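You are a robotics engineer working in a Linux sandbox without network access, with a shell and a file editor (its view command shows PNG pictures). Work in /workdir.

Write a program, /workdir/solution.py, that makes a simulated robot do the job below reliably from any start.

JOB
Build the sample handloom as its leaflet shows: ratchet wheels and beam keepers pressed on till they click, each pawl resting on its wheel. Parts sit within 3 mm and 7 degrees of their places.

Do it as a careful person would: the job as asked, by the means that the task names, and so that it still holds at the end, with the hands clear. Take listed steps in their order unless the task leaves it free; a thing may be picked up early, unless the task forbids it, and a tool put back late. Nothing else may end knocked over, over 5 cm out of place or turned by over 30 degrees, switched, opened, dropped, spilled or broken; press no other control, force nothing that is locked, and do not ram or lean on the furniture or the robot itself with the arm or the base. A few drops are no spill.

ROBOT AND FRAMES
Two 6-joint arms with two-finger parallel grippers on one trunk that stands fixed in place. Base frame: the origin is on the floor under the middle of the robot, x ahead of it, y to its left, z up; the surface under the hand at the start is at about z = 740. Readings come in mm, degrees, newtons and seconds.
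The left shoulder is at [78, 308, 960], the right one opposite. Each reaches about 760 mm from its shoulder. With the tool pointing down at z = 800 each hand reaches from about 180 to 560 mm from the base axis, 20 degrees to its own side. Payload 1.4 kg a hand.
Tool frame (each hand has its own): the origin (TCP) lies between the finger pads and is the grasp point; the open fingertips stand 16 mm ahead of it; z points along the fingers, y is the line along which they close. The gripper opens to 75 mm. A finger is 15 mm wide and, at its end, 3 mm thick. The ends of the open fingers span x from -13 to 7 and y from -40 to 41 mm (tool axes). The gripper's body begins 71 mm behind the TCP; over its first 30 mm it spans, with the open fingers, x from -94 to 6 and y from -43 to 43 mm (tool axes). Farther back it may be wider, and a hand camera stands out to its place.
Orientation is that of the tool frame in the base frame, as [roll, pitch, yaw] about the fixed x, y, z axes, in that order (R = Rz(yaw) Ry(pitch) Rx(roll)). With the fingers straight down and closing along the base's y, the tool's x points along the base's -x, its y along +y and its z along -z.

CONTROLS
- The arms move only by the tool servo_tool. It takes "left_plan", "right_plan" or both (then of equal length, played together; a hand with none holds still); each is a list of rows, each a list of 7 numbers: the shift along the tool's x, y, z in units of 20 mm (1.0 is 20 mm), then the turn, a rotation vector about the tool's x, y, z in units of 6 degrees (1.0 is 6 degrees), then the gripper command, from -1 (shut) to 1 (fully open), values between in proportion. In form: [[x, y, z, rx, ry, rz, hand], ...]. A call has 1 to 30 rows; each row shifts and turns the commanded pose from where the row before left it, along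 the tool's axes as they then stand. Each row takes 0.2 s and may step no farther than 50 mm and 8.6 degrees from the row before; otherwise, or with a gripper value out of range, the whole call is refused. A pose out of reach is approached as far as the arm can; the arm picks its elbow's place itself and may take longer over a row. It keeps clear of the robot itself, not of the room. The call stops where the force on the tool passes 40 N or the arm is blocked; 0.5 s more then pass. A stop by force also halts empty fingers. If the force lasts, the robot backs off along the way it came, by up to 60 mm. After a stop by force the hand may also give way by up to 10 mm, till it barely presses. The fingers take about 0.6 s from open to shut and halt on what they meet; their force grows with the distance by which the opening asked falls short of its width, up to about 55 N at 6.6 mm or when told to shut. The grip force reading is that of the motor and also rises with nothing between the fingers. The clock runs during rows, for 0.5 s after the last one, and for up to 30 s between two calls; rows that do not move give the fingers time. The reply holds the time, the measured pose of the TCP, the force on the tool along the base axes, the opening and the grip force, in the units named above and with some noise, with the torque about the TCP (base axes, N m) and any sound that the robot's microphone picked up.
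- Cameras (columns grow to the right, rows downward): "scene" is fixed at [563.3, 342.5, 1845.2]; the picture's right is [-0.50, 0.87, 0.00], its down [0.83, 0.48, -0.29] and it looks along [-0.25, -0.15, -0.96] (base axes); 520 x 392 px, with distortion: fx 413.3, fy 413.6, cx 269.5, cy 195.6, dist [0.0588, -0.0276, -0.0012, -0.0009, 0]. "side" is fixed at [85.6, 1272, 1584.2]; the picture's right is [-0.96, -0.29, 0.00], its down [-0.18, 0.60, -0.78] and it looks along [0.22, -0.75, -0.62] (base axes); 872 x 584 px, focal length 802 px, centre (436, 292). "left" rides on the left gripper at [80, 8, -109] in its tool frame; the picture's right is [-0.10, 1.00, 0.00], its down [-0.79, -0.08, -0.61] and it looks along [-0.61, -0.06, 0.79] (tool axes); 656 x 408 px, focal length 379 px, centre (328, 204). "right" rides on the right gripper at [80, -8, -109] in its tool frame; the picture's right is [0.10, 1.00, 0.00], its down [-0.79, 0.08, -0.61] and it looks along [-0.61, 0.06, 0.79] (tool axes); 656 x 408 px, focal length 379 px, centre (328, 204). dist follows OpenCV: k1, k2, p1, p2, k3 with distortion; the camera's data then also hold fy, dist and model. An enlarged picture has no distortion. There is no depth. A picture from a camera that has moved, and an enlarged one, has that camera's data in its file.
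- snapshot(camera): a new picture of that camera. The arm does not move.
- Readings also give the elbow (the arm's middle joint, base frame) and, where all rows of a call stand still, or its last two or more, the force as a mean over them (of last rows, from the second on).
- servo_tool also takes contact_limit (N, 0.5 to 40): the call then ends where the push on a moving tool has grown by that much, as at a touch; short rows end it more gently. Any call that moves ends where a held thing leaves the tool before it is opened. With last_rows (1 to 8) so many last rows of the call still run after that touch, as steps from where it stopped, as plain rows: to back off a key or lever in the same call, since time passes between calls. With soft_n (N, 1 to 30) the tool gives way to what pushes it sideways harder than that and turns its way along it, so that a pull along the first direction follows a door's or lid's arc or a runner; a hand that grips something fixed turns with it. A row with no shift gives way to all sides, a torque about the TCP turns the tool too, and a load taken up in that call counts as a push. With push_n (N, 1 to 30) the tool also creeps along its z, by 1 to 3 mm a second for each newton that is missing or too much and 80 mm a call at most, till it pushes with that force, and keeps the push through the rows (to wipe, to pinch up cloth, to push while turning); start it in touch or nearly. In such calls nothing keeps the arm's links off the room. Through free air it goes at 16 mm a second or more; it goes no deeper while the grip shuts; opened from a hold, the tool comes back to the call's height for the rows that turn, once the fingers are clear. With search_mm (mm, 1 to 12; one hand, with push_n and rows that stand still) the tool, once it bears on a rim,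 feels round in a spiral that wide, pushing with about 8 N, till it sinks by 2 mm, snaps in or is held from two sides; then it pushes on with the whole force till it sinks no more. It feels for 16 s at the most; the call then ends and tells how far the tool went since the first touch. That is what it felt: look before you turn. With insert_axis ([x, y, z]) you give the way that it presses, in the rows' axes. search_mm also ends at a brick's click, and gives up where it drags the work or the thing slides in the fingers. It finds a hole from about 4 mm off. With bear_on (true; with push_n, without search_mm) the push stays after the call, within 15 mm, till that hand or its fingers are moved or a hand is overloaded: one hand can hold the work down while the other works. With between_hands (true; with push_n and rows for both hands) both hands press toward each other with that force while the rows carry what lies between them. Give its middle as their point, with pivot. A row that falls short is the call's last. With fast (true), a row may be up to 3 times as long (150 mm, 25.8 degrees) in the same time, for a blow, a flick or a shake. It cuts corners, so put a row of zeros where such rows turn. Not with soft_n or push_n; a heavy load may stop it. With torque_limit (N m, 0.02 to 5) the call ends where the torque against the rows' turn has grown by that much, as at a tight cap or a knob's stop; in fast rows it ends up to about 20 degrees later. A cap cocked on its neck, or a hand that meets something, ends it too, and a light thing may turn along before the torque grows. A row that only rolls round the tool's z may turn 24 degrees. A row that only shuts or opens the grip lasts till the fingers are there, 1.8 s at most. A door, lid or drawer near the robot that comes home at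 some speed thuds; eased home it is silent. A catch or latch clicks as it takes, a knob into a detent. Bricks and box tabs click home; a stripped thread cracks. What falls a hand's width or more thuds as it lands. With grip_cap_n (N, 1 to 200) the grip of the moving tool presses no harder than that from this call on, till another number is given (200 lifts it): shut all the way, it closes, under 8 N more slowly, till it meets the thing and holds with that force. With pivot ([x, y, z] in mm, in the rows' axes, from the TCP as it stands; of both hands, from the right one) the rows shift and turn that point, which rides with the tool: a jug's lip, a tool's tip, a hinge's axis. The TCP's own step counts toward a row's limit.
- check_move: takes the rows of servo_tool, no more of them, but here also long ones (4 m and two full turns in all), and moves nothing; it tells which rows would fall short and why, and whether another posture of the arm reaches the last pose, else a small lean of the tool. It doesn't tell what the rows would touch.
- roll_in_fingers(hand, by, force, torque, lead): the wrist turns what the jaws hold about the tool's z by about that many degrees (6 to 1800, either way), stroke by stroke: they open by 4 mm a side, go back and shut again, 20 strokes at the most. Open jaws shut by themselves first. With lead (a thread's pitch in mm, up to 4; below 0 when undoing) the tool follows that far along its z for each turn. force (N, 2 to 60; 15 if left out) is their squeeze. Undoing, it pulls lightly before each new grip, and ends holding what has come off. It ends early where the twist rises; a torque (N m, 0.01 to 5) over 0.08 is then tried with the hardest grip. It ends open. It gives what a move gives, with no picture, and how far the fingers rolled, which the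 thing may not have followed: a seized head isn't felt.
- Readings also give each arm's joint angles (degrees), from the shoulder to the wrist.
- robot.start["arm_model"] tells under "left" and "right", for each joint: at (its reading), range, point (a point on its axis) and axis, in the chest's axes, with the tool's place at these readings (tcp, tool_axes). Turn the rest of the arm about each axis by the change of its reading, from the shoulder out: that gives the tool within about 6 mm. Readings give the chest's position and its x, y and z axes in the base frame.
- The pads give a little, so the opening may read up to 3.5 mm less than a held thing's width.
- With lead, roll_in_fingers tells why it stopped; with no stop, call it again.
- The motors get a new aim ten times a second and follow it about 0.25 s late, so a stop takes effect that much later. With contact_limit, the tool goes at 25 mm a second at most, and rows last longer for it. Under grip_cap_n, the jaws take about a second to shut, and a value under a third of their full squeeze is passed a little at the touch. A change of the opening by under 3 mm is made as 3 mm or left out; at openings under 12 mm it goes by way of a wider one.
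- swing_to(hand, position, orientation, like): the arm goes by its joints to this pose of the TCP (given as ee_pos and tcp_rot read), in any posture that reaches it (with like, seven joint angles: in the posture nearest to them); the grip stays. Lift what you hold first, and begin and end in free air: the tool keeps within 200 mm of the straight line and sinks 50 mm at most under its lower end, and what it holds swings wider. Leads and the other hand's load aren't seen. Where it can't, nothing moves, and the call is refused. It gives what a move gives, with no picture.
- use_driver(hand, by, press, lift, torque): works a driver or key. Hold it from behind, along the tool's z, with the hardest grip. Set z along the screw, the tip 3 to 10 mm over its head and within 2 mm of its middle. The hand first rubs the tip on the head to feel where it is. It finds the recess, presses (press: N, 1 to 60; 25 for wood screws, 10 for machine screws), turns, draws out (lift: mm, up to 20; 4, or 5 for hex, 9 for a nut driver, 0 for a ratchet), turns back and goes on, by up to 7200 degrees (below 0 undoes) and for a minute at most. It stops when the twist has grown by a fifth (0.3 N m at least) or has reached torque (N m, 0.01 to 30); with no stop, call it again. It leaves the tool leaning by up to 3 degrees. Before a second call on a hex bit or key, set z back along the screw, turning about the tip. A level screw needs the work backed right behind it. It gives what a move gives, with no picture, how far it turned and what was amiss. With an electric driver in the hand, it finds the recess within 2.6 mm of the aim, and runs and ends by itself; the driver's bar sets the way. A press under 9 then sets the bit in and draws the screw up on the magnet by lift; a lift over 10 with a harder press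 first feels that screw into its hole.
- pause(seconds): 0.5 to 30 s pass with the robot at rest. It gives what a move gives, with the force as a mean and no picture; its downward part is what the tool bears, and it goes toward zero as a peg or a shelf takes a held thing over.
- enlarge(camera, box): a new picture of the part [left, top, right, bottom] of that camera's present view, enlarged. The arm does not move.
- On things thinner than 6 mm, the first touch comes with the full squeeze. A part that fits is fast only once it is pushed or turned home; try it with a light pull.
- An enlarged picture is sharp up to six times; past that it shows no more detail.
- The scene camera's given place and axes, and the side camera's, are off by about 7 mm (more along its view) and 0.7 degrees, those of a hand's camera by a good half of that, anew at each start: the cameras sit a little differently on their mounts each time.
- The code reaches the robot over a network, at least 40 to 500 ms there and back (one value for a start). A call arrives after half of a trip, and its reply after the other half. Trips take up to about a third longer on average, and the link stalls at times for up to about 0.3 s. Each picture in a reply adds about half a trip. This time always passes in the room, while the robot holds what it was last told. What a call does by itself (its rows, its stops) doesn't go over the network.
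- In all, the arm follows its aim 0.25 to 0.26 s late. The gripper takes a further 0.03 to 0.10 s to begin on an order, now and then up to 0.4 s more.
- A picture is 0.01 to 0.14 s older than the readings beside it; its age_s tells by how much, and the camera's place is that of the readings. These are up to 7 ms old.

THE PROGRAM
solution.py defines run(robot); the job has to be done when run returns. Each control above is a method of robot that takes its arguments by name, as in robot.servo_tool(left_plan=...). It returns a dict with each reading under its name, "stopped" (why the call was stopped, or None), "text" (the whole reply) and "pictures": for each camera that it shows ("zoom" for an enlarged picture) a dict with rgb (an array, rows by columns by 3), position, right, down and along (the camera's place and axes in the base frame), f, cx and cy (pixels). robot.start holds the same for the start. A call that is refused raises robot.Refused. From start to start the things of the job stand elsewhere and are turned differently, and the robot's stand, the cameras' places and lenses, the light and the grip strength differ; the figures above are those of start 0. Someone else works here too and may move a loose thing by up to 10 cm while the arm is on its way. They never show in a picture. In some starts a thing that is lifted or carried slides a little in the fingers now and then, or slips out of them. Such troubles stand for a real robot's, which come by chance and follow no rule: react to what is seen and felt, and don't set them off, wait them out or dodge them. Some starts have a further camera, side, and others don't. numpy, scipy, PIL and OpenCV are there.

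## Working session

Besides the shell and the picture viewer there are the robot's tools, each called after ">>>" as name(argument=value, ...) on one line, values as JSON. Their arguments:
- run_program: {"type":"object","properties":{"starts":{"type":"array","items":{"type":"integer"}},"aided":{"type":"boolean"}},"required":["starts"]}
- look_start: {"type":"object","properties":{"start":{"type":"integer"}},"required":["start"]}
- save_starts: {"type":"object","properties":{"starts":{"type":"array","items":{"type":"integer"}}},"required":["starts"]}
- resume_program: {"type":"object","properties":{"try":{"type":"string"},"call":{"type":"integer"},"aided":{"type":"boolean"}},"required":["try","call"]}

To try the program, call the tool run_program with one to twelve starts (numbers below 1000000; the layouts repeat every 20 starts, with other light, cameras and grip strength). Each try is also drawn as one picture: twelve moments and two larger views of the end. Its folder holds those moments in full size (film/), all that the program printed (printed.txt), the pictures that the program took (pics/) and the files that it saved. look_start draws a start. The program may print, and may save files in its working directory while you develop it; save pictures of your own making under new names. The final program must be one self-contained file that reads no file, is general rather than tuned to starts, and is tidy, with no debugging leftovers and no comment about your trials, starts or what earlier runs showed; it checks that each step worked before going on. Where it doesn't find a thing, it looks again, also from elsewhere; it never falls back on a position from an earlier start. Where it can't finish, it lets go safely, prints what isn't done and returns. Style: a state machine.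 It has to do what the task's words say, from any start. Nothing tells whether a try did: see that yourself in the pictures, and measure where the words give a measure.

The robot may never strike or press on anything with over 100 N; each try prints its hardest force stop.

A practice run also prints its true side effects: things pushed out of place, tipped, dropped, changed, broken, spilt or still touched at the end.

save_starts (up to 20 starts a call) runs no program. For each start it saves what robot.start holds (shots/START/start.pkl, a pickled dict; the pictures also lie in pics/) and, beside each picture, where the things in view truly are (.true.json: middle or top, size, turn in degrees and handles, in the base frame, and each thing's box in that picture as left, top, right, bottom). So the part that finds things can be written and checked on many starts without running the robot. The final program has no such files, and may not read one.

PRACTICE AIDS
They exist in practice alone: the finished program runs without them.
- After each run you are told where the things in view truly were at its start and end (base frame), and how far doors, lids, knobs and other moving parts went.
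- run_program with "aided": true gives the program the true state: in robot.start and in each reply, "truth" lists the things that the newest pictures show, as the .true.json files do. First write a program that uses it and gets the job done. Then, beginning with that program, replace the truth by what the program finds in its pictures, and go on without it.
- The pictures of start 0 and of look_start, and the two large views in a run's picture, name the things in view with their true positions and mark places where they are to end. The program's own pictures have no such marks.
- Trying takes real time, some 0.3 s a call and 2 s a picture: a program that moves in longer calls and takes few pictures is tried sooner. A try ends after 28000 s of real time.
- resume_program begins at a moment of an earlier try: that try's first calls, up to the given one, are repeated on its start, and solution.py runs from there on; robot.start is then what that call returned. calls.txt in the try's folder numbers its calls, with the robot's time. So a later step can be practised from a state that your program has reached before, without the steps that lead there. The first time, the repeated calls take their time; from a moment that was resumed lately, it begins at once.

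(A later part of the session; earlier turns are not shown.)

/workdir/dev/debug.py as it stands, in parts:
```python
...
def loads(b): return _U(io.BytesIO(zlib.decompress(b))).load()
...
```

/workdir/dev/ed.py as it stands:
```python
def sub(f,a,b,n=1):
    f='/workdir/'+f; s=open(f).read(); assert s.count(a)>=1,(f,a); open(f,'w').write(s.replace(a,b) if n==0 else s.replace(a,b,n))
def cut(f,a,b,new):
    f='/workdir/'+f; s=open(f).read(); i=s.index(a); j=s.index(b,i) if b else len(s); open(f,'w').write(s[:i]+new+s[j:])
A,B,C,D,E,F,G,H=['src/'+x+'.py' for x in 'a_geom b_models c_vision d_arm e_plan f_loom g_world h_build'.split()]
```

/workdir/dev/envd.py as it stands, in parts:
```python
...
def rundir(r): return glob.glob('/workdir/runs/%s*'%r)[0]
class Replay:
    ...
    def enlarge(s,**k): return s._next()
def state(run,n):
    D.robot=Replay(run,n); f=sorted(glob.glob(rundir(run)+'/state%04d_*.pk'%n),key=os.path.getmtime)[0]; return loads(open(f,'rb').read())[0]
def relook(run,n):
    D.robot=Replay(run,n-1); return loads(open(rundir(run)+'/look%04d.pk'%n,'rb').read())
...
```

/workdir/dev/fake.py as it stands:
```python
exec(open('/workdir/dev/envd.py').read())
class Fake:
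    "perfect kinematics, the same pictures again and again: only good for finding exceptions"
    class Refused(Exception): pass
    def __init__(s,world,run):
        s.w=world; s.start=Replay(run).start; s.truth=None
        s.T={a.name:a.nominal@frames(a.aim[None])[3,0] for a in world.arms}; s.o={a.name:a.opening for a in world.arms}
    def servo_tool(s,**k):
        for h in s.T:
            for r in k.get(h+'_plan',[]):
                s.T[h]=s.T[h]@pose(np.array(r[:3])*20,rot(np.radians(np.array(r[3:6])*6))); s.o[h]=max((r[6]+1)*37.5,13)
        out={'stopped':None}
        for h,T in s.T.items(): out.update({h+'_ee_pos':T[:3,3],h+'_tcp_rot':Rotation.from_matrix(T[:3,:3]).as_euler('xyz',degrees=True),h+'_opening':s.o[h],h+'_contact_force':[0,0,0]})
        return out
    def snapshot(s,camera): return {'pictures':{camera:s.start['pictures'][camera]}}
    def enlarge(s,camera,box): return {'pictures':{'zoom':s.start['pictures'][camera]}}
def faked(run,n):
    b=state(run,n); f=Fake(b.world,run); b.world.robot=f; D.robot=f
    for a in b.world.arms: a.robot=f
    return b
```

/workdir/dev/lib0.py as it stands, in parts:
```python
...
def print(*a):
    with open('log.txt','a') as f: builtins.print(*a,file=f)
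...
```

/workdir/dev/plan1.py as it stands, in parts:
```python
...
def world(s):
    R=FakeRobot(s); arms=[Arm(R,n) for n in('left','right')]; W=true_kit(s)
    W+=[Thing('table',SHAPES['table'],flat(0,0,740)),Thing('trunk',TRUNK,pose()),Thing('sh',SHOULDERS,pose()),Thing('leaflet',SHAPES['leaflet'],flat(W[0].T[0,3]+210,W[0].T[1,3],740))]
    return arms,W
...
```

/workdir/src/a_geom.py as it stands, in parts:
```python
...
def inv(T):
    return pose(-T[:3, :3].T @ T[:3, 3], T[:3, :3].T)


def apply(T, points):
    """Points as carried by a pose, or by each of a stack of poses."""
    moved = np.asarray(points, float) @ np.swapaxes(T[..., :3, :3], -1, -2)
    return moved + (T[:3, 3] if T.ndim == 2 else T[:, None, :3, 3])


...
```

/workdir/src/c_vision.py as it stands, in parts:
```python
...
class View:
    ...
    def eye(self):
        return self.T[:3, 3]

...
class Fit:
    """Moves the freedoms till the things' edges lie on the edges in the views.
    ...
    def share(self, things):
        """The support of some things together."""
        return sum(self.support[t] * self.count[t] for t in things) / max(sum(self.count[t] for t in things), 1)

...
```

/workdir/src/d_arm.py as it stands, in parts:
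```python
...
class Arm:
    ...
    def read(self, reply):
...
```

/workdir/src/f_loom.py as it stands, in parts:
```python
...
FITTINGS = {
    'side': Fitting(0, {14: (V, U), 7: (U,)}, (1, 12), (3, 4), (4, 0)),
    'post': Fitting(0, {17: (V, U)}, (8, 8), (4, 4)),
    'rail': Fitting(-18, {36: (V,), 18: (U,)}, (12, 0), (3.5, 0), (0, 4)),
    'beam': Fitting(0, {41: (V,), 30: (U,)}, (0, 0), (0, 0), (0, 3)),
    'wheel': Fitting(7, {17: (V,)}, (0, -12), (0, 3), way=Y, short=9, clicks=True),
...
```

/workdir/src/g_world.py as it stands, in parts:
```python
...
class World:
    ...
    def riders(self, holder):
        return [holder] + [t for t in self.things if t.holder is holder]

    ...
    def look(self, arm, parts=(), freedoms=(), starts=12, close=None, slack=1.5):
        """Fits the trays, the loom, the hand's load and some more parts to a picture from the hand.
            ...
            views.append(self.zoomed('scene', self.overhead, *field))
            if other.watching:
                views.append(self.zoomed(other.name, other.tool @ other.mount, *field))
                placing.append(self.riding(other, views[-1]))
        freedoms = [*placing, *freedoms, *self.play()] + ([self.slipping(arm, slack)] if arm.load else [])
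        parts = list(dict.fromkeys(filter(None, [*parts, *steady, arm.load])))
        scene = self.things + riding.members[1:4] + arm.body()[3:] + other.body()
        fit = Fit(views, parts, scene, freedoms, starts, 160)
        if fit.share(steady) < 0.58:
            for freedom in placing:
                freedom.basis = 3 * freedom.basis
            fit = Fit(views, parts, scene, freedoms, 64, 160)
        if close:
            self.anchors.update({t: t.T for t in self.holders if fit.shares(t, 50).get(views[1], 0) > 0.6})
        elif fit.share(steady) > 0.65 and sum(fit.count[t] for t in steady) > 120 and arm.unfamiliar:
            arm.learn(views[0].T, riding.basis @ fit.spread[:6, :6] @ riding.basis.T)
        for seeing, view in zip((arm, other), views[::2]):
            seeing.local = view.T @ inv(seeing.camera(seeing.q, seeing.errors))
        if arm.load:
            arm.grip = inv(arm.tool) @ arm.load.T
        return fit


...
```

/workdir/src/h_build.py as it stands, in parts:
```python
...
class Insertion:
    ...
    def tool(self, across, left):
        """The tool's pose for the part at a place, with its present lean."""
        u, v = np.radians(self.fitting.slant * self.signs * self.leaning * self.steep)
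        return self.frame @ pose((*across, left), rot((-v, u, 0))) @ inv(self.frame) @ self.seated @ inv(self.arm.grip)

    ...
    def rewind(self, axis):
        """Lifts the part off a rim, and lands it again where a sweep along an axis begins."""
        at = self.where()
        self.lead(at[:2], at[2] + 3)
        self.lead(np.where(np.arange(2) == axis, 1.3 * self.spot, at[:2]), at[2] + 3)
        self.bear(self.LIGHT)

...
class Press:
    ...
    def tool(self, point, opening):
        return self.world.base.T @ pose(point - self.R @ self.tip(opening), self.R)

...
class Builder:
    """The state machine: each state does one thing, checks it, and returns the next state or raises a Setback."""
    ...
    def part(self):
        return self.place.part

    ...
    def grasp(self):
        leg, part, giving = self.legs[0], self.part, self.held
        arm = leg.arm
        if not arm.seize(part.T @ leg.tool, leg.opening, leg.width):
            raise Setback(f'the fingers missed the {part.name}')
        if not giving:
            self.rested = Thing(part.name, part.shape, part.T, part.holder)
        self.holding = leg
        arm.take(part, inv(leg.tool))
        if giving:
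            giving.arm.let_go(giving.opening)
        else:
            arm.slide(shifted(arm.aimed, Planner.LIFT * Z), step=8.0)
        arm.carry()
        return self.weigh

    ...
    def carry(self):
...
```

```bash
cd /workdir; python3 - <<'EOF'
exec(open('/workdir/dev/ed.py').read())
sub(H,"        self.holding = leg\n","        self.holding, self.place.fast = leg, False\n")
EOF
cat > dev/t.py <<'EOF'
exec(open('/workdir/dev/envd.py').read())
D.quiet=True
# replay all looks of a run in order, carrying anchors and the learnt errors along
for st in sys.argv[1:]:
    run='046_start'+st; keep={}; anchors=None; out=[]; t0=time.time()
    for f in sorted(glob.glob(rundir(run)+'/look*.pk')):
        n=int(f[-7:-3])
        try: w,a,k=relook(run,n)
        except Exception as e: print('skip',n,e); continue
        if anchors is None: anchors={t.name:t.T for t in w.holders}; first=dict(anchors)
        w.anchors={t:anchors[t.name] for t in w.holders}
        for t in w.holders:
            M=anchors[t.name]@inv(t.T)
            for r in w.riders(t): r.T=M@r.T
        for arm in w.arms:
            if arm.name in keep: arm.errors,arm.spread,arm.sightings=keep[arm.name]
            arm.local=np.eye(4); arm.carry()
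        arm=a[0]; ns=len(arm.sightings); n0=D.k
        cnt=[0]; old=Fit.settle
        def sp(s,*x): cnt[0]+=1; return old(s,*x)
        Fit.settle=sp; fit=w.look(*a,**k); Fit.settle=old
        steady=[*w.holders,*w.built]
        anchors={t.name:w.anchors[t] for t in w.holders}
        for x in w.arms: keep[x.name]=(x.errors,x.spread,x.sightings)
        d=np.linalg.norm(apply(arm.local,arm.tool[:3,3])-arm.tool[:3,3])
        out.append('%d%s%s%s%s:%.0f/%.0f'%(n,arm.name[0],'c'*bool(k.get('close')),'W'*(cnt[0]>3),'+'*(len(arm.sightings)>ns),100*fit.share(steady),d))
    print(st,' '.join(out),'%.0fs'%(time.time()-t0)); print({n:(anchors[n][:2,3]-first[n][:2,3]).round(1).tolist() for n in first},[len(x.sightings) for x in w.arms])
EOF
python3 dev/t.py 30 > /tmp/a.txt & python3 dev/t.py 33; wait; cat /tmp/a.txt
```

```text
Traceback (most recent call last):
Traceback (most recent call last):
  File "/workdir/dev/t.py", line 21, in <module>
    Fit.settle=sp; fit=w.look(*a,**k); Fit.settle=old
                       ~~~~~~^^^^^^^^
  File "debug", line 74, in _look2
  File "/workdir/src/g_world.py", line 247, in look
    fit = Fit(views, parts, scene, freedoms, starts, 160)
  File "debug", line 52, in _fit2
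  File "/workdir/src/c_vision.py", line 174, in __init__
    self.amounts, self.spread = np.concatenate([f.amounts for f in freedoms]), np.eye(self.cuts[-1])
                                                ^^^^^^^^^
  File "/workdir/src/c_vision.py", line 96, in amounts
    return np.linalg.pinv(self.basis) @ self.moved
                                        ^^^^^^^^^^
AttributeError: 'Freedom' object has no attribute 'moved'. Did you mean: 'move'?
  File "/workdir/dev/t.py", line 21, in <module>
    Fit.settle=sp; fit=w.look(*a,**k); Fit.settle=old
                       ~~~~~~^^^^^^^^
  File "debug", line 74, in _look2
  File "/workdir/src/g_world.py", line 247, in look
    fit = Fit(views, parts, scene, freedoms, starts, 160)
  File "debug", line 52, in _fit2
  File "/workdir/src/c_vision.py", line 174, in __init__
    self.amounts, self.spread = np.concatenate([f.amounts for f in freedoms]), np.eye(self.cuts[-1])
                                                ^^^^^^^^^
  File "/workdir/src/c_vision.py", line 96, in amounts
    return np.linalg.pinv(self.basis) @ self.moved
                                        ^^^^^^^^^^
AttributeError: 'Freedom' object has no attribute 'moved'. Did you mean: 'move'?
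```

```bash
cd /workdir; sed -i 's/^D.quiet=True/D.quiet=True; Freedom.moved=np.zeros(6)/' dev/t.py; python3 dev/t.py 30 > /tmp/a.txt & python3 dev/t.py 33; wait; cat /tmp/a.txt
```

```text
33 31lW:48/4 34lW:56/6 44l:61/4 46l:93/2 53lc:85/3 87lc:85/2 93l:68/3 97l+:65/2 106l:74/3 108l:87/3 113lc:86/2 161lc:86/2 167l+:88/1 176l:88/2 178l+:97/1 183lc:92/1 203lc:94/1 209l+:91/1 221l:87/2 223l:94/1 232l+:90/1 239l:92/1 241l:92/2 244lc:93/4 272lc:93/3 278l:81/2 280l:80/2 288l:78/2 290l:91/1 293lc:89/2 320lc:90/1 370lc:89/1 376l:84/3 379l:84/3 387l:84/3 389l+:95/1 394lc:87/2 454lc:85/1 487lc:87/3 493l:82/1 497l:84/2 506l:93/3 508l:92/2 513lc:90/2 541lc:88/1 547l:71/5 550l+:70/1 564l:70/2 566l:78/1 571lc:83/1 599lc:85/0 605r+:98/0 616r:91/1 618r+:86/2 621lW:0/6 625lW:0/6 637lW:0/0 640l+:92/1 644lc:90/4 664lc:88/2 678lc:85/2 686l:93/1 717lc:90/3 723r+:94/1 735r+:92/1 738r:98/1 742r:85/0 751r:89/1 753r:90/4 756l:84/2 766l+:84/1 769l+:86/2 773lc:89/2 807lc:88/2 821lc:89/1 830r+:94/3 850rc:92/7 854r+:88/1 863r:81/2 865r+:89/2 874l+:83/1 877l:84/2 884l:86/1 886l:89/1 890lc:89/3 916l+:91/1 935lc:91/3 941r:83/1 952r:76/2 954r:90/4 957rc:87/7 981l+:86/0 997lc:85/3 1002r+:87/2 1009r:88/3 1011r:87/2 1024l:84/2 1027l:84/1 1035l:83/1 1037l:94/1 1042lc:85/2 1070l:97/1 1088lc:87/1 1094r+:90/1 1106r+:82/2 1109r+:89/1 1113r+:99/1 1125r:98/1 1127r:89/4 1133rc:90/3 1163l:91/2 1183lc:88/1 1187lc:89/2 1192r:85/2 1194r:82/2 1202r:78/3 1204r+:82/1 1207lW:0/3 1209lW:0/4 1218lW:0/0 1221l:87/1 1226lc:88/4 1243lc:85/2 1257lc:86/2 1263lc:87/3 1269r+:92/1 1279r:94/3 1281r:68/2 1284lW:0/5 1286lW:0/3 1299lW:0/0 1302l:86/2 1306lc:91/3 1319lc:85/1 1334lc:84/1 1340lc:88/2 1346l:90/0 1353l:87/0 1355l:89/1 1360lc:87/2 1407lc:87/2 1454lc:86/1 1500lc:86/2 1528lc:87/1 1534r:70/2 1537r:67/2 1546r:81/3 1548r:92/4 1551l+:80/2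 1554l:77/2 1562l:85/2 1565l+:88/1 1569lc:87/1 1590lc:88/1 1599lc:87/1 1602lc:86/1 1609rc:86/5 1611lc:89/0 1618lc:81/3 1620lc:83/3 1622lc:82/3 1624lc:84/1 1626lc:79/3 1628lc:83/3 1630lc:84/3 1632lc:84/2 1634lc:83/3 101s
{'fittings tray': [-1.7, 0.2], 'base': [3.0, -1.8], 'frame tray': [0.8, 0.2]} [20, 18]
30 33lW:48/5 45l:67/5 47l+:93/2 52lc:87/5 92lc:85/4 142lc:88/3 148lW:65/7 152lW:64/7 163lW:62/5 165l+:84/2 169lc:86/4 197lc:87/3 203l+:82/1 211l:83/1 213l+:93/2 218lc:86/2 266lc:87/3 273l+:90/1 276l:87/2 285l:90/2 287l+:74/2 295l+:89/2 298l:89/2 308l:87/3 310l:92/1 314lc:89/3 347lc:91/3 353l:80/3 360l:76/2 362l+:84/1 367lc:83/1 406lc:82/3 437lc:88/2 444l:74/1 452l:75/2 454l+:95/2 459lc:89/2 511lc:91/3 517l:85/3 521l+:85/2 531l:89/2 533l:87/1 537lc:82/2 564lc:78/2 571l:73/3 576l:74/3 587l:66/1 589l:78/2 594lc:84/2 622lc:84/3 628r+:69/2 631r:83/3 640r:88/4 642r:94/2 645lW:0/4 648lW:0/3 658lW:0/0 662l+:88/1 667lc:79/3 679lc:77/1 694lc:81/2 702l:84/1 726lc:83/2 732l:74/3 748r+:85/1 751r:83/1 755r:92/2 762r:95/2 764r+:91/1 767lW:0/4 770lW:0/4 777lW:0/0 780l+:87/1 784lc:86/3 804lc:87/1 817lc:84/3 826r:86/2 853rc:91/3 860l+:77/3 877l+:85/3 883l+:82/3 908l:91/1 911l+:91/2 917r:83/1 922r+:78/1 929r+:89/1 932r+:98/2 937l:84/3 942r:90/1 945r:93/1 949l:76/1 953r:98/1 956r:84/1 962l:85/3 968l:81/3 974r+:80/2 990l:86/3 996l:81/3 1003l:83/3 1009l:88/3 1034l+:78/2 1037l:91/0 1042l:87/2 1045l:87/2 1051l+:88/1 1054l:89/1 1059l:75/3 1064r:0/0 1067r+:83/2 1071r:94/1 1075l:80/1 1079r:96/0 1082r+:84/1 1088l:82/2 1093l:88/3 1099l:84/3 1105l:88/3 1112l:91/3 1118l:90/2 1124r:92/2 1127r:97/2 1144l:85/3 1150l:88/2 1157l:83/3 1163l:87/3 1167l:73/3 1170l:74/3 1181lW:57/3 1183l:89/1 1187lc:88/2 1219l:87/1 1244l:84/0 1304l:90/1 1307l:89/2 1313l:82/1 1316l:91/1 1321l:83/1 1324l:90/1 1328l:83/1 1331l:79/1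 1334l:86/2 1337l:88/0 1341l+:70/2 1345r:86/2 1349l:0/0 1356l:89/3 1362l:82/3 1369r:75/1 1375r:79/1 1382l:89/2 1385l:89/2 57s
{'fittings tray': [0.9, 4.0], 'base': [1.3, 0.1], 'frame tray': [1.2, -0.3]} [25, 13]
```

```bash
cd /workdir; python3 - <<'EOF'
exec(open('/workdir/dev/ed.py').read())
sub(G,"""        if fit.share(steady) < 0.58:
""","""        seen = sum(fit.count[t] for t in steady)
        if fit.share(steady) < 0.58 and seen > 30:
""")
sub(G,"sum(fit.count[t] for t in steady) > 120 and arm","seen > 120 and arm")
sub('dev/envd.py',"def state(run,n):","""def upgrade(b):
    b.world.__dict__.setdefault('anchors', {t: t.T for t in b.world.holders})
    for p in b.places: p.__dict__.setdefault('fast', p.done); p.__dict__.setdefault('pressed', False)
    return b
def state(run,n):""")
sub('dev/envd.py',"return loads(open(f,'rb').read())[0]","return upgrade(loads(open(f,'rb').read())[0])")
EOF
cat > dev/t.py <<'EOF'
exec(open('/workdir/dev/fake.py').read())
import io,contextlib
D.quiet=True
Fit.share=lambda s,t:.9
Fit.shares=lambda s,t,l:{0:.9}
def t(tag,f):
    o=io.StringIO()
    try:
        with contextlib.redirect_stdout(o): r=f()
        print(tag,'->',getattr(r,'__name__',r))
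    except Setback as e: print(tag,'setback',e)
fs=sorted(glob.glob(rundir('046_start33')+'/state*_insert.pk'))
for f in [fs[i] for i in (0,8,10,14,16,17)]:
    n=int(f.split('state')[1][:4]); b=faked('046_start33',n); I=b.insertion; I.fitting=FITTINGS[b.part.name.split()[-1]]
    if b.part.name=='keeper': I.__class__=Laying
    I.ATTEMPTS=1
    t(b.part.name+' rewind',lambda:I.rewind(0)); t('insert',b.insert); t('release',b.release)
    if b.part.name=='keeper': t('press',b.press)
b=faked('046_start33',int(fs[2].split('state')[1][:4])); t('recover',b.recover)
b=faked('046_start33',8); 
for a in b.world.arms: a.nominal_mount=a.mount
t('calibrate',b.calibrate)
b=Builder(Replay('046_start27',4)); D.robot=b.world.robot
EOF
sed -i '$d' dev/t.py; timeout 500 python3 dev/t.py; python3 dev/mk.py "stop=s.setbacks>3"
```

```text
plain side rewind -> None
insert -> release
release -> check
wheel rewind -> None
insert setback the wheel does not go in
release -> press
keeper rewind -> None
insert -> release
release -> press
press setback the keeper does not click
pawl rewind -> None
insert setback the pawl does not go in
release -> check
heddle rewind -> None
insert -> release
release -> check
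shuttle rewind -> None
insert -> release
release -> check
recover -> search
calibrate -> lay_out
2653 lines
```

>>> run_program(starts=[20,21,22,23,26,29,31,32,34,36,38,39])

```text
start 20: the program ran to its end; ended at 787 s after 604 calls; force stops 0; side effects: sampler wheel0 is still touched; picture: runs/047_start20/film.png
truly, at the start (base frame, mm): loom base middle [345.0, 172.0, 751.0], turned -89.0 degrees; pinned loom side middle [328.0, 560.0, 801.0], turned 3.0 degrees; cross rail middle [330.0, 512.0, 771.0], turned 3.0 degrees; cloth beam middle [358.0, -59.0, 772.0], turned -93.0 degrees; pawl middle [380.0, -223.0, 751.0], turned -3.0 degrees; heddle post middle [215.0, 397.0, 804.0], turned -87.0 degrees; plain loom side middle [325.0, 614.0, 801.0], turned 3.0 degrees; cross rail middle [333.0, 470.0, 771.0], turned 3.0 degrees; warp beam middle [355.0, -123.0, 772.0], turned -93.0 degrees; pawl middle [458.0, -227.0, 751.0], turned -3.0 degrees; heddle post middle [459.0, 411.0, 804.0], turned -87.0 degrees; heddle middle [335.0, 428.0, 794.0], turned 3.0 degrees; sample shuttle middle [352.0, -171.0, 755.0], turned -93.0 degrees; beam keeper middle [201.0, -278.0, 760.0], turned 171.0 degrees; beam keeper middle [312.0, -267.0, 764.0], turned -3.0 degrees; beam keeper middle [356.0, -289.0, 765.0], turned -3.0 degrees
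truly, at the end (base frame, mm): loom base middle [345.0, 172.0, 751.0], turned -89.0 degrees; pinned loom side middle [250.0, 171.0, 800.0], turned -89.0 degrees; cross rail middle [343.0, 301.0, 814.0], turned 1.0 degrees; cloth beam middle [344.0, 258.0, 803.0], turned -89.0 degrees; pawl middle [380.0, -223.0, 751.0], turned -3.0 degrees; heddle post middle [409.0, 174.0, 800.0], turned -89.0 degrees; plain loom side middle [430.0, 174.0, 800.0], turned -89.0 degrees; cross rail middle [348.0, 45.0, 814.0], turned 1.0 degrees; warp beam middle [348.0, 88.0, 803.0], turned -89.0 degrees; pawl middle [458.0, -227.0, 751.0], turned -3.0 degrees; heddle post middle [281.0, 171.0, 800.0], turned 91.0 degrees; heddle middle [335.0, 428.0, 794.0], turned 3.0 degrees; sample shuttle middle [352.0, -172.0, 755.0], turned -93.0 degrees; beam keeper middle [201.0, -278.0, 760.0], turned 171.0 degrees; beam keeper middle [312.0, -268.0, 764.0], turned -3.0 degrees; beam keeper middle [356.0, -289.0, 764.0], turned -3.0 degrees
Setback: there is no way to bring the wheel to its place.
Setback: there is no way to bring the wheel to its place.
Setback: there is no way to bring the wheel to its place.
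Setback: there is no way to bring the wheel to its place.

start 21: the program ran to its end; ended at 1827 s after 1315 calls; force stops 0; side effects: none; picture: runs/047_start21/film.png
truly, at the start (base frame, mm): loom base middle [432.0, 161.0, 751.0], turned -87.0 degrees; pinned loom side middle [383.0, 554.0, 801.0], turned -3.0 degrees; cross rail middle [380.0, 506.0, 771.0], turned -3.0 degrees; cloth beam middle [366.0, -73.0, 772.0], turned -85.0 degrees; pawl middle [410.0, -232.0, 751.0], turned 5.0 degrees; heddle post middle [253.0, 405.0, 804.0], turned -93.0 degrees; plain loom side middle [386.0, 608.0, 801.0], turned -3.0 degrees; cross rail middle [378.0, 464.0, 771.0], turned -3.0 degrees; warp beam middle [371.0, -137.0, 772.0], turned -85.0 degrees; pawl middle [488.0, -226.0, 751.0], turned 5.0 degrees; heddle post middle [496.0, 392.0, 804.0], turned -93.0 degrees; heddle middle [376.0, 422.0, 794.0], turned -3.0 degrees; sample shuttle middle [375.0, -185.0, 755.0], turned -85.0 degrees; beam keeper middle [278.0, -292.0, 764.0], turned 5.0 degrees; beam keeper middle [348.0, -286.0, 764.0], turned 5.0 degrees; beam keeper middle [528.0, -278.0, 760.0], turned 84.0 degrees
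truly, at the end (base frame, mm): loom base middle [433.0, 161.0, 751.0], turned -87.0 degrees; pinned loom side middle [337.0, 156.0, 800.0], turned -87.0 degrees; cross rail middle [425.0, 289.0, 814.0], turned 3.0 degrees; cloth beam middle [428.0, 246.0, 803.0], turned -87.0 degrees; pawl middle [328.0, 221.0, 831.0], turned 93.0 degrees; heddle post middle [497.0, 164.0, 800.0], turned -87.0 degrees; plain loom side middle [517.0, 166.0, 800.0], turned -87.0 degrees; cross rail middle [439.0, 34.0, 814.0], turned 3.0 degrees; warp beam middle [438.0, 76.0, 803.0], turned -87.0 degrees; pawl middle [336.0, 91.0, 831.0], turned -87.0 degrees; heddle post middle [369.0, 158.0, 800.0], turned 93.0 degrees; heddle middle [433.0, 160.0, 830.0], turned 3.0 degrees; sample shuttle middle [432.0, 196.0, 851.0], turned 93.0 degrees; beam keeper middle [343.0, 242.0, 826.0], turned -87.0 degrees; beam keeper middle [352.0, 72.0, 826.0], turned 89.0 degrees; beam keeper middle [513.0, 251.0, 826.0], turned 93.0 degrees
Setback: the keeper is not where it was.
The loom is built.

start 22: the program ran to its end; ended at 2517 s after 1603 calls; force stops 0; side effects: none; picture: runs/047_start22/film.png
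truly, at the start (base frame, mm): loom base middle [451.0, 114.0, 751.0], turned -93.0 degrees; pinned loom side middle [428.0, 505.0, 801.0], turned 6.0 degrees; cross rail middle [433.0, 457.0, 771.0], turned 6.0 degrees; cloth beam middle [451.0, -128.0, 772.0], turned -90.0 degrees; pawl middle [481.0, -290.0, 751.0], turned 0.0 degrees; heddle post middle [322.0, 338.0, 804.0], turned -84.0 degrees; plain loom side middle [423.0, 559.0, 801.0], turned 6.0 degrees; cross rail middle [437.0, 416.0, 771.0], turned 6.0 degrees; warp beam middle [451.0, -192.0, 772.0], turned -90.0 degrees; pawl middle [559.0, -290.0, 751.0], turned 0.0 degrees; heddle post middle [565.0, 362.0, 804.0], turned -84.0 degrees; heddle middle [441.0, 374.0, 794.0], turned 6.0 degrees; sample shuttle middle [450.0, -240.0, 755.0], turned -90.0 degrees; beam keeper middle [345.0, -338.0, 764.0], turned 0.0 degrees; beam keeper middle [415.0, -338.0, 764.0], turned 0.0 degrees; beam keeper middle [596.0, -335.0, 760.0], turned 72.0 degrees
truly, at the end (base frame, mm): loom base middle [452.0, 114.0, 751.0], turned -93.0 degrees; pinned loom side middle [357.0, 118.0, 800.0], turned -93.0 degrees; cross rail middle [457.0, 241.0, 814.0], turned -3.0 degrees; cloth beam middle [456.0, 198.0, 803.0], turned -93.0 degrees; pawl middle [353.0, 183.0, 830.0], turned 88.0 degrees; heddle post middle [516.0, 111.0, 800.0], turned -93.0 degrees; plain loom side middle [537.0, 110.0, 800.0], turned -93.0 degrees; cross rail middle [446.0, -15.0, 814.0], turned -3.0 degrees; warp beam middle [449.0, 29.0, 803.0], turned -93.0 degrees; pawl middle [349.0, 53.0, 831.0], turned -93.0 degrees; heddle post middle [388.0, 117.0, 800.0], turned 87.0 degrees; heddle middle [453.0, 113.0, 830.0], turned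 -3.0 degrees; sample shuttle middle [454.0, 148.0, 851.0], turned -92.0 degrees; beam keeper middle [370.0, 202.0, 826.0], turned -92.0 degrees; beam keeper middle [363.0, 32.0, 826.0], turned 88.0 degrees; beam keeper middle [540.0, 195.0, 826.0], turned 89.0 degrees
Setback: the keeper is not where it was.
The loom is built.

start 23: the program ran to its end; ended at 1657 s after 1180 calls; force stops 0; side effects: none; picture: runs/047_start23/film.png
truly, at the start (base frame, mm): loom base middle [343.0, 245.0, 751.0], turned -175.0 degrees; pinned loom side middle [336.0, 660.0, 801.0], turned -9.0 degrees; cross rail middle [328.0, 612.0, 771.0], turned -9.0 degrees; cloth beam middle [375.0, 45.0, 772.0], turned -98.0 degrees; pawl middle [384.0, -120.0, 751.0], turned -8.0 degrees; heddle post middle [190.0, 526.0, 804.0], turned -99.0 degrees; plain loom side middle [345.0, 713.0, 801.0], turned -9.0 degrees; cross rail middle [321.0, 571.0, 771.0], turned -9.0 degrees; warp beam middle [367.0, -18.0, 772.0], turned -98.0 degrees; pawl middle [462.0, -130.0, 751.0], turned -8.0 degrees; heddle post middle [431.0, 486.0, 804.0], turned -99.0 degrees; heddle middle [314.0, 530.0, 794.0], turned -9.0 degrees; sample shuttle middle [360.0, -66.0, 755.0], turned -98.0 degrees; beam keeper middle [243.0, -149.0, 764.0], turned -8.0 degrees; beam keeper middle [313.0, -158.0, 764.0], turned -8.0 degrees; beam keeper middle [382.0, -168.0, 764.0], turned -8.0 degrees
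truly, at the end (base frame, mm): loom base middle [343.0, 245.0, 751.0], turned -175.0 degrees; pinned loom side middle [352.0, 151.0, 801.0], turned 5.0 degrees; cross rail middle [216.0, 233.0, 814.0], turned -85.0 degrees; cloth beam middle [259.0, 237.0, 803.0], turned 5.0 degrees; pawl middle [384.0, -120.0, 751.0], turned -8.0 degrees; heddle post middle [337.0, 309.0, 800.0], turned 6.0 degrees; plain loom side middle [336.0, 330.0, 800.0], turned 5.0 degrees; cross rail middle [471.0, 256.0, 814.0], turned 95.0 degrees; warp beam middle [428.0, 255.0, 803.0], turned 5.0 degrees; pawl middle [461.0, -130.0, 751.0], turned -8.0 degrees; heddle post middle [349.0, 181.0, 800.0], turned -175.0 degrees; heddle middle [314.0, 529.0, 794.0], turned -9.0 degrees; sample shuttle middle [360.0, -66.0, 755.0], turned -98.0 degrees; beam keeper middle [266.0, 153.0, 826.0], turned 5.0 degrees; beam keeper middle [436.0, 168.0, 826.0], turned 6.0 degrees; beam keeper middle [251.0, 322.0, 826.0], turned 5.0 degrees
Setback: the keeper is not where it was.
Setback: there is no way to bring the keeper to its place.
Setback: there is no way to bring the keeper to its place.

start 26: the program ran to its end; ended at 2014 s after 1464 calls; force stops 0; side effects: none; picture: runs/047_start26/film.png
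truly, at the start (base frame, mm): loom base middle [402.0, 313.0, 751.0], turned -90.0 degrees; pinned loom side middle [317.0, 692.0, 801.0], turned 3.0 degrees; cross rail middle [319.0, 644.0, 771.0], turned 3.0 degrees; cloth beam middle [362.0, 82.0, 772.0], turned -94.0 degrees; pawl middle [382.0, -82.0, 751.0], turned -4.0 degrees; heddle post middle [203.0, 531.0, 804.0], turned -87.0 degrees; plain loom side middle [315.0, 746.0, 801.0], turned 3.0 degrees; cross rail middle [321.0, 602.0, 771.0], turned 3.0 degrees; warp beam middle [357.0, 18.0, 772.0], turned -94.0 degrees; pawl middle [459.0, -87.0, 751.0], turned -4.0 degrees; heddle post middle [446.0, 542.0, 804.0], turned -87.0 degrees; heddle middle [323.0, 560.0, 794.0], turned 3.0 degrees; sample shuttle middle [354.0, -30.0, 755.0], turned -94.0 degrees; beam keeper middle [243.0, -121.0, 764.0], turned -4.0 degrees; beam keeper middle [219.0, 67.0, 753.0], turned 165.0 degrees; beam keeper middle [383.0, -130.0, 764.0], turned -4.0 degrees
truly, at the end (base frame, mm): loom base middle [403.0, 313.0, 751.0], turned -90.0 degrees; pinned loom side middle [308.0, 313.0, 800.0], turned -90.0 degrees; cross rail middle [403.0, 441.0, 814.0], turned 0.0 degrees; cloth beam middle [404.0, 398.0, 803.0], turned -90.0 degrees; pawl middle [302.0, 378.0, 830.0], turned 90.0 degrees; heddle post middle [467.0, 313.0, 800.0], turned -90.0 degrees; plain loom side middle [488.0, 312.0, 800.0], turned -90.0 degrees; cross rail middle [402.0, 185.0, 814.0], turned 0.0 degrees; warp beam middle [403.0, 228.0, 803.0], turned -90.0 degrees; pawl middle [302.0, 248.0, 831.0], turned -90.0 degrees; heddle post middle [339.0, 313.0, 800.0], turned 90.0 degrees; heddle middle [403.0, 313.0, 830.0], turned 0.0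 degrees; sample shuttle middle [402.0, 348.0, 851.0], turned -90.0 degrees; beam keeper middle [318.0, 398.0, 826.0], turned 90.0 degrees; beam keeper middle [317.0, 228.0, 826.0], turned -90.0 degrees; beam keeper middle [488.0, 397.0, 826.0], turned 90.0 degrees
Setback: the keeper is not where it was.
The loom is built.

start 29: the program ran to its end; ended at 2358 s after 1706 calls; force stops 0; side effects: none; picture: runs/047_start29/film.png
truly, at the start (base frame, mm): loom base middle [421.0, 214.0, 751.0], turned -86.0 degrees; pinned loom side middle [387.0, 605.0, 801.0], turned -3.0 degrees; cross rail middle [385.0, 557.0, 771.0], turned -3.0 degrees; cloth beam middle [421.0, -21.0, 772.0], turned -90.0 degrees; pawl middle [452.0, -183.0, 751.0], turned 0.0 degrees; heddle post middle [258.0, 454.0, 804.0], turned -93.0 degrees; plain loom side middle [389.0, 659.0, 801.0], turned -3.0 degrees; cross rail middle [383.0, 515.0, 771.0], turned -3.0 degrees; warp beam middle [421.0, -85.0, 772.0], turned -90.0 degrees; pawl middle [530.0, -183.0, 751.0], turned 0.0 degrees; heddle post middle [502.0, 443.0, 804.0], turned -93.0 degrees; heddle middle [381.0, 473.0, 794.0], turned -3.0 degrees; sample shuttle middle [421.0, -133.0, 755.0], turned -90.0 degrees; beam keeper middle [316.0, -232.0, 764.0], turned 0.0 degrees; beam keeper middle [287.0, -86.0, 753.0], turned -46.0 degrees; beam keeper middle [456.0, -231.0, 764.0], turned 0.0 degrees
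truly, at the end (base frame, mm): loom base middle [422.0, 214.0, 751.0], turned -86.0 degrees; pinned loom side middle [327.0, 208.0, 800.0], turned -86.0 degrees; cross rail middle [413.0, 342.0, 814.0], turned 4.0 degrees; cloth beam middle [417.0, 299.0, 803.0], turned -86.0 degrees; pawl middle [317.0, 272.0, 831.0], turned 94.0 degrees; heddle post middle [486.0, 219.0, 800.0], turned -86.0 degrees; plain loom side middle [507.0, 221.0, 800.0], turned -86.0 degrees; cross rail middle [431.0, 87.0, 814.0], turned 4.0 degrees; warp beam middle [429.0, 130.0, 803.0], turned -86.0 degrees; pawl middle [327.0, 142.0, 830.0], turned -86.0 degrees; heddle post middle [358.0, 210.0, 800.0], turned 94.0 degrees; heddle middle [422.0, 214.0, 830.0], turned 4.0 degrees; sample shuttle middle [419.0, 249.0, 851.0], turned -86.0 degrees; beam keeper middle [331.0, 293.0, 826.0], turned 94.0 degrees; beam keeper middle [343.0, 124.0, 826.0], turned 94.0 degrees; beam keeper middle [501.0, 306.0, 826.0], turned -86.0 degrees
Setback: the keeper is not where it was.
The loom is built.

start 31: the program ran to its end; ended at 2799 s after 1871 calls; force stops 0; side effects: none; picture: runs/047_start31/film.png
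truly, at the start (base frame, mm): loom base middle [536.0, 208.0, 751.0], turned -88.0 degrees; pinned loom side middle [462.0, 611.0, 801.0], turned 10.0 degrees; cross rail middle [470.0, 564.0, 771.0], turned 10.0 degrees; cloth beam middle [483.0, -12.0, 772.0], turned -90.0 degrees; pawl middle [513.0, -174.0, 751.0], turned 0.0 degrees; heddle post middle [368.0, 437.0, 804.0], turned -80.0 degrees; plain loom side middle [453.0, 665.0, 801.0], turned 10.0 degrees; cross rail middle [477.0, 523.0, 771.0], turned 10.0 degrees; warp beam middle [482.0, -76.0, 772.0], turned -90.0 degrees; pawl middle [591.0, -174.0, 751.0], turned 0.0 degrees; heddle post middle [609.0, 478.0, 804.0], turned -80.0 degrees; heddle middle [484.0, 481.0, 794.0], turned 10.0 degrees; sample shuttle middle [482.0, -124.0, 755.0], turned -90.0 degrees; beam keeper middle [377.0, -222.0, 764.0], turned 0.0 degrees; beam keeper middle [447.0, -222.0, 764.0], turned 0.0 degrees; beam keeper middle [629.0, -237.0, 760.0], turned 93.0 degrees
truly, at the end (base frame, mm): loom base middle [418.0, 207.0, 751.0], turned -88.0 degrees; pinned loom side middle [323.0, 203.0, 800.0], turned -88.0 degrees; cross rail middle [413.0, 335.0, 814.0], turned 2.0 degrees; cloth beam middle [415.0, 292.0, 803.0], turned -87.0 degrees; pawl middle [315.0, 268.0, 830.0], turned 92.0 degrees; heddle post middle [481.0, 210.0, 800.0], turned -87.0 degrees; plain loom side middle [503.0, 211.0, 800.0], turned -88.0 degrees; cross rail middle [424.0, 79.0, 814.0], turned 2.0 degrees; warp beam middle [422.0, 122.0, 803.0], turned -87.0 degrees; pawl middle [321.0, 138.0, 830.0], turned -88.0 degrees; heddle post middle [354.0, 205.0, 800.0], turned 92.0 degrees; heddle middle [417.0, 208.0, 830.0], turned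 3.0 degrees; sample shuttle middle [417.0, 242.0, 851.0], turned 93.0 degrees; beam keeper middle [329.0, 288.0, 826.0], turned -86.0 degrees; beam keeper middle [337.0, 118.0, 826.0], turned 93.0 degrees; beam keeper middle [507.0, 126.0, 826.0], turned 93.0 degrees
Setback: the hand does not get to the pinned side.
Setback: the keeper is not where it was.
Setback: the keeper is not where it was.
Setback: the pawl is not where it was.
Setback: the hand does not get to the shuttle.
The loom is built.

start 32: the program ran to its end; ended at 2428 s after 1827 calls; force stops 0; side effects: none; picture: runs/047_start32/film.png
truly, at the start (base frame, mm): loom base middle [341.0, 250.0, 751.0], turned -178.0 degrees; pinned loom side middle [305.0, 628.0, 801.0], turned 4.0 degrees; cross rail middle [308.0, 581.0, 771.0], turned 4.0 degrees; cloth beam middle [356.0, 41.0, 772.0], turned -93.0 degrees; pawl middle [378.0, -122.0, 751.0], turned -3.0 degrees; heddle post middle [193.0, 465.0, 804.0], turned -86.0 degrees; plain loom side middle [301.0, 682.0, 801.0], turned 4.0 degrees; cross rail middle [310.0, 539.0, 771.0], turned 4.0 degrees; warp beam middle [353.0, -22.0, 772.0], turned -93.0 degrees; pawl middle [456.0, -126.0, 751.0], turned -3.0 degrees; heddle post middle [436.0, 480.0, 804.0], turned -86.0 degrees; heddle middle [313.0, 497.0, 794.0], turned 4.0 degrees; sample shuttle middle [350.0, -70.0, 755.0], turned -93.0 degrees; beam keeper middle [212.0, -51.0, 753.0], turned -176.0 degrees; beam keeper middle [309.0, -166.0, 764.0], turned -3.0 degrees; beam keeper middle [379.0, -170.0, 764.0], turned -3.0 degrees
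truly, at the end (base frame, mm): loom base middle [341.0, 251.0, 751.0], turned -178.0 degrees; pinned loom side middle [345.0, 156.0, 800.0], turned 2.0 degrees; cross rail middle [214.0, 245.0, 814.0], turned -88.0 degrees; cloth beam middle [256.0, 248.0, 803.0], turned 2.0 degrees; pawl middle [280.0, 147.0, 830.0], turned -177.0 degrees; heddle post middle [339.0, 314.0, 800.0], turned 2.0 degrees; plain loom side middle [338.0, 336.0, 801.0], turned 2.0 degrees; cross rail middle [470.0, 256.0, 814.0], turned 92.0 degrees; warp beam middle [426.0, 254.0, 803.0], turned 2.0 degrees; pawl middle [410.0, 153.0, 831.0], turned 2.0 degrees; heddle post middle [344.0, 186.0, 800.0], turned -178.0 degrees; heddle middle [342.0, 250.0, 830.0], turned 92.0 degrees; sample shuttle middle [306.0, 249.0, 851.0], turned -178.0 degrees; beam keeper middle [260.0, 162.0, 826.0], turned 2.0 degrees; beam keeper middle [430.0, 169.0, 826.0], turned 2.0 degrees; beam keeper middle [253.0, 332.0, 826.0], turned 2.0 degrees
Setback: the keeper is not where it was.
The loom is built.

start 34: the program ran to its end; ended at 2289 s after 1654 calls; force stops 0; side effects: none; picture: runs/047_start34/film.png
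truly, at the start (base frame, mm): loom base middle [421.0, 236.0, 751.0], turned 166.0 degrees; pinned loom side middle [419.0, 654.0, 801.0], turned 2.0 degrees; cross rail middle [421.0, 606.0, 771.0], turned 2.0 degrees; cloth beam middle [414.0, 28.0, 772.0], turned -85.0 degrees; pawl middle [458.0, -131.0, 751.0], turned 5.0 degrees; heddle post middle [303.0, 494.0, 804.0], turned -88.0 degrees; plain loom side middle [417.0, 708.0, 801.0], turned 2.0 degrees; cross rail middle [422.0, 564.0, 771.0], turned 2.0 degrees; warp beam middle [419.0, -36.0, 772.0], turned -85.0 degrees; pawl middle [535.0, -124.0, 751.0], turned 5.0 degrees; heddle post middle [546.0, 502.0, 804.0], turned -88.0 degrees; heddle middle [424.0, 522.0, 794.0], turned 2.0 degrees; sample shuttle middle [423.0, -84.0, 755.0], turned -85.0 degrees; beam keeper middle [326.0, -190.0, 764.0], turned 5.0 degrees; beam keeper middle [283.0, -7.0, 753.0], turned 18.0 degrees; beam keeper middle [465.0, -178.0, 764.0], turned 5.0 degrees
truly, at the end (base frame, mm): loom base middle [381.0, 236.0, 751.0], turned 170.0 degrees; pinned loom side middle [365.0, 142.0, 800.0], turned -10.0 degrees; cross rail middle [255.0, 257.0, 814.0], turned -100.0 degrees; cloth beam middle [297.0, 250.0, 803.0], turned -10.0 degrees; pawl middle [300.0, 147.0, 830.0], turned 170.0 degrees; heddle post middle [392.0, 299.0, 800.0], turned -10.0 degrees; plain loom side middle [395.0, 319.0, 800.0], turned -10.0 degrees; cross rail middle [507.0, 214.0, 814.0], turned 80.0 degrees; warp beam middle [464.0, 222.0, 803.0], turned -10.0 degrees; pawl middle [428.0, 125.0, 830.0], turned -10.0 degrees; heddle post middle [371.0, 172.0, 800.0], turned 170.0 degrees; heddle middle [382.0, 236.0, 830.0], turned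 -99.0 degrees; sample shuttle middle [346.0, 242.0, 851.0], turned 171.0 degrees; beam keeper middle [283.0, 166.0, 826.0], turned 170.0 degrees; beam keeper middle [450.0, 137.0, 826.0], turned 170.0 degrees; beam keeper middle [311.0, 334.0, 826.0], turned 170.0 degrees
Setback: the pinned side is not where it was.
Setback: the keeper is not where it was.
The loom is built.

start 36: the program ran to its end; ended at 2319 s after 1643 calls; force stops 0; side effects: none; picture: runs/047_start36/film.png
truly, at the start (base frame, mm): loom base middle [490.0, 195.0, 751.0], turned -12.0 degrees; pinned loom side middle [498.0, 578.0, 801.0], turned -6.0 degrees; cross rail middle [493.0, 530.0, 771.0], turned -6.0 degrees; cloth beam middle [467.0, -21.0, 772.0], turned -90.0 degrees; pawl middle [496.0, -183.0, 751.0], turned 0.0 degrees; heddle post middle [360.0, 436.0, 804.0], turned -96.0 degrees; plain loom side middle [503.0, 632.0, 801.0], turned -6.0 degrees; cross rail middle [488.0, 489.0, 771.0], turned -6.0 degrees; warp beam middle [466.0, -85.0, 772.0], turned -90.0 degrees; pawl middle [574.0, -183.0, 751.0], turned 0.0 degrees; heddle post middle [603.0, 410.0, 804.0], turned -96.0 degrees; heddle middle [484.0, 447.0, 794.0], turned -6.0 degrees; sample shuttle middle [466.0, -133.0, 755.0], turned -90.0 degrees; beam keeper middle [360.0, -230.0, 764.0], turned 0.0 degrees; beam keeper middle [430.0, -231.0, 764.0], turned 0.0 degrees; beam keeper middle [339.0, -64.0, 753.0], turned -30.0 degrees
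truly, at the end (base frame, mm): loom base middle [422.0, 210.0, 751.0], turned 8.0 degrees; pinned loom side middle [408.0, 304.0, 800.0], turned -172.0 degrees; cross rail middle [548.0, 229.0, 814.0], turned -82.0 degrees; cloth beam middle [506.0, 222.0, 803.0], turned -172.0 degrees; pawl middle [471.0, 321.0, 831.0], turned 8.0 degrees; heddle post middle [431.0, 147.0, 800.0], turned -171.0 degrees; plain loom side middle [434.0, 126.0, 800.0], turned -172.0 degrees; cross rail middle [295.0, 192.0, 814.0], turned -82.0 degrees; warp beam middle [337.0, 198.0, 803.0], turned -172.0 degrees; pawl middle [343.0, 300.0, 830.0], turned -172.0 degrees; heddle post middle [412.0, 274.0, 800.0], turned 8.0 degrees; heddle middle [422.0, 210.0, 830.0], turned -81.0 degrees; sample shuttle middle [456.0, 215.0, 851.0], turned -172.0 degrees; beam keeper middle [493.0, 307.0, 826.0], turned 9.0 degrees; beam keeper middle [325.0, 282.0, 826.0], turned 9.0 degrees; beam keeper middle [518.0, 138.0, 826.0], turned -172.0 degrees
Setback: the keeper is not where it was.
The loom is built.

start 38: the program ran to its end; ended at 1308 s after 875 calls; force stops 0; side effects: none; picture: runs/047_start38/film.png
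truly, at the start (base frame, mm): loom base middle [333.0, 317.0, 751.0], turned -83.0 degrees; pinned loom side middle [360.0, 712.0, 801.0], turned -2.0 degrees; cross rail middle [359.0, 664.0, 771.0], turned -2.0 degrees; cloth beam middle [329.0, 85.0, 772.0], turned -88.0 degrees; pawl middle [365.0, -76.0, 751.0], turned 2.0 degrees; heddle post middle [234.0, 559.0, 804.0], turned -92.0 degrees; plain loom side middle [362.0, 766.0, 801.0], turned -2.0 degrees; cross rail middle [358.0, 622.0, 771.0], turned -2.0 degrees; warp beam middle [331.0, 21.0, 772.0], turned -88.0 degrees; pawl middle [442.0, -74.0, 751.0], turned 2.0 degrees; heddle post middle [478.0, 552.0, 804.0], turned -92.0 degrees; heddle middle [356.0, 580.0, 794.0], turned -2.0 degrees; sample shuttle middle [332.0, -27.0, 755.0], turned -88.0 degrees; beam keeper middle [198.0, -139.0, 759.0], turned 0.0 degrees; beam keeper middle [300.0, -126.0, 764.0], turned 2.0 degrees; beam keeper middle [370.0, -124.0, 764.0], turned 2.0 degrees
truly, at the end (base frame, mm): loom base middle [332.0, 317.0, 751.0], turned -83.0 degrees; pinned loom side middle [426.0, 329.0, 800.0], turned 97.0 degrees; cross rail middle [347.0, 191.0, 814.0], turned 7.0 degrees; cloth beam middle [342.0, 233.0, 803.0], turned -40.0 degrees; pawl middle [365.0, -76.0, 751.0], turned 2.0 degrees; heddle post middle [269.0, 310.0, 800.0], turned 97.0 degrees; plain loom side middle [247.0, 308.0, 801.0], turned 97.0 degrees; cross rail middle [317.0, 445.0, 814.0], turned 7.0 degrees; warp beam middle [320.0, 402.0, 803.0], turned -83.0 degrees; pawl middle [442.0, -74.0, 751.0], turned 2.0 degrees; heddle post middle [396.0, 325.0, 800.0], turned -83.0 degrees; heddle middle [356.0, 579.0, 794.0], turned -2.0 degrees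; sample shuttle middle [332.0, -27.0, 755.0], turned -88.0 degrees; beam keeper middle [197.0, -140.0, 756.0], turned 1.0 degrees; beam keeper middle [300.0, -126.0, 764.0], turned 2.0 degrees; beam keeper middle [370.0, -124.0, 764.0], turned 2.0 degrees
Setback: the keeper is not where it was.
Setback: there is no way to bring the keeper to its place.
Setback: there is no way to bring the keeper to its place.
Setback: there is no way to bring the keeper to its place.

start 39: the program ran to its end; ended at 827 s after 654 calls; force stops 0; side effects: sampler beam1 is still touched; picture: runs/047_start39/film.png
truly, at the start (base frame, mm): loom base middle [401.0, 161.0, 751.0], turned -91.0 degrees; pinned loom side middle [345.0, 552.0, 801.0], turned 0.0 degrees; cross rail middle [345.0, 504.0, 771.0], turned 0.0 degrees; cloth beam middle [314.0, -80.0, 772.0], turned -93.0 degrees; pawl middle [336.0, -243.0, 751.0], turned -3.0 degrees; heddle post middle [224.0, 395.0, 804.0], turned -90.0 degrees; plain loom side middle [345.0, 606.0, 801.0], turned 0.0 degrees; cross rail middle [346.0, 462.0, 771.0], turned 0.0 degrees; warp beam middle [311.0, -144.0, 772.0], turned -93.0 degrees; pawl middle [414.0, -248.0, 751.0], turned -3.0 degrees; heddle post middle [468.0, 396.0, 804.0], turned -90.0 degrees; heddle middle [346.0, 420.0, 794.0], turned 0.0 degrees; sample shuttle middle [308.0, -192.0, 755.0], turned -93.0 degrees; beam keeper middle [198.0, -284.0, 764.0], turned -3.0 degrees; beam keeper middle [268.0, -288.0, 764.0], turned -3.0 degrees; beam keeper middle [176.0, -62.0, 753.0], turned 174.0 degrees
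truly, at the end (base frame, mm): loom base middle [401.0, 161.0, 751.0], turned -91.0 degrees; pinned loom side middle [306.0, 163.0, 800.0], turned -91.0 degrees; cross rail middle [404.0, 290.0, 814.0], turned -1.0 degrees; cloth beam middle [403.0, 247.0, 803.0], turned -91.0 degrees; pawl middle [336.0, -243.0, 751.0], turned -3.0 degrees; heddle post middle [465.0, 160.0, 800.0], turned -92.0 degrees; plain loom side middle [486.0, 160.0, 800.0], turned -91.0 degrees; cross rail middle [399.0, 34.0, 814.0], turned -1.0 degrees; warp beam middle [306.0, -134.0, 823.0], turned -93.0 degrees; pawl middle [414.0, -247.0, 751.0], turned -3.0 degrees; heddle post middle [337.0, 162.0, 800.0], turned 89.0 degrees; heddle middle [346.0, 420.0, 794.0], turned 0.0 degrees; sample shuttle middle [308.0, -192.0, 755.0], turned -93.0 degrees; beam keeper middle [198.0, -284.0, 764.0], turned -3.0 degrees; beam keeper middle [268.0, -288.0, 764.0], turned -3.0 degrees; beam keeper middle [176.0, -62.0, 753.0], turned 174.0 degrees
Setback: there is no way to bring the warp beam to its place.
Setback: there is no way to bring the warp beam to its place.
Setback: there is no way to bring the warp beam to its place.
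Setback: there is no way to bring the warp beam to its place.
```

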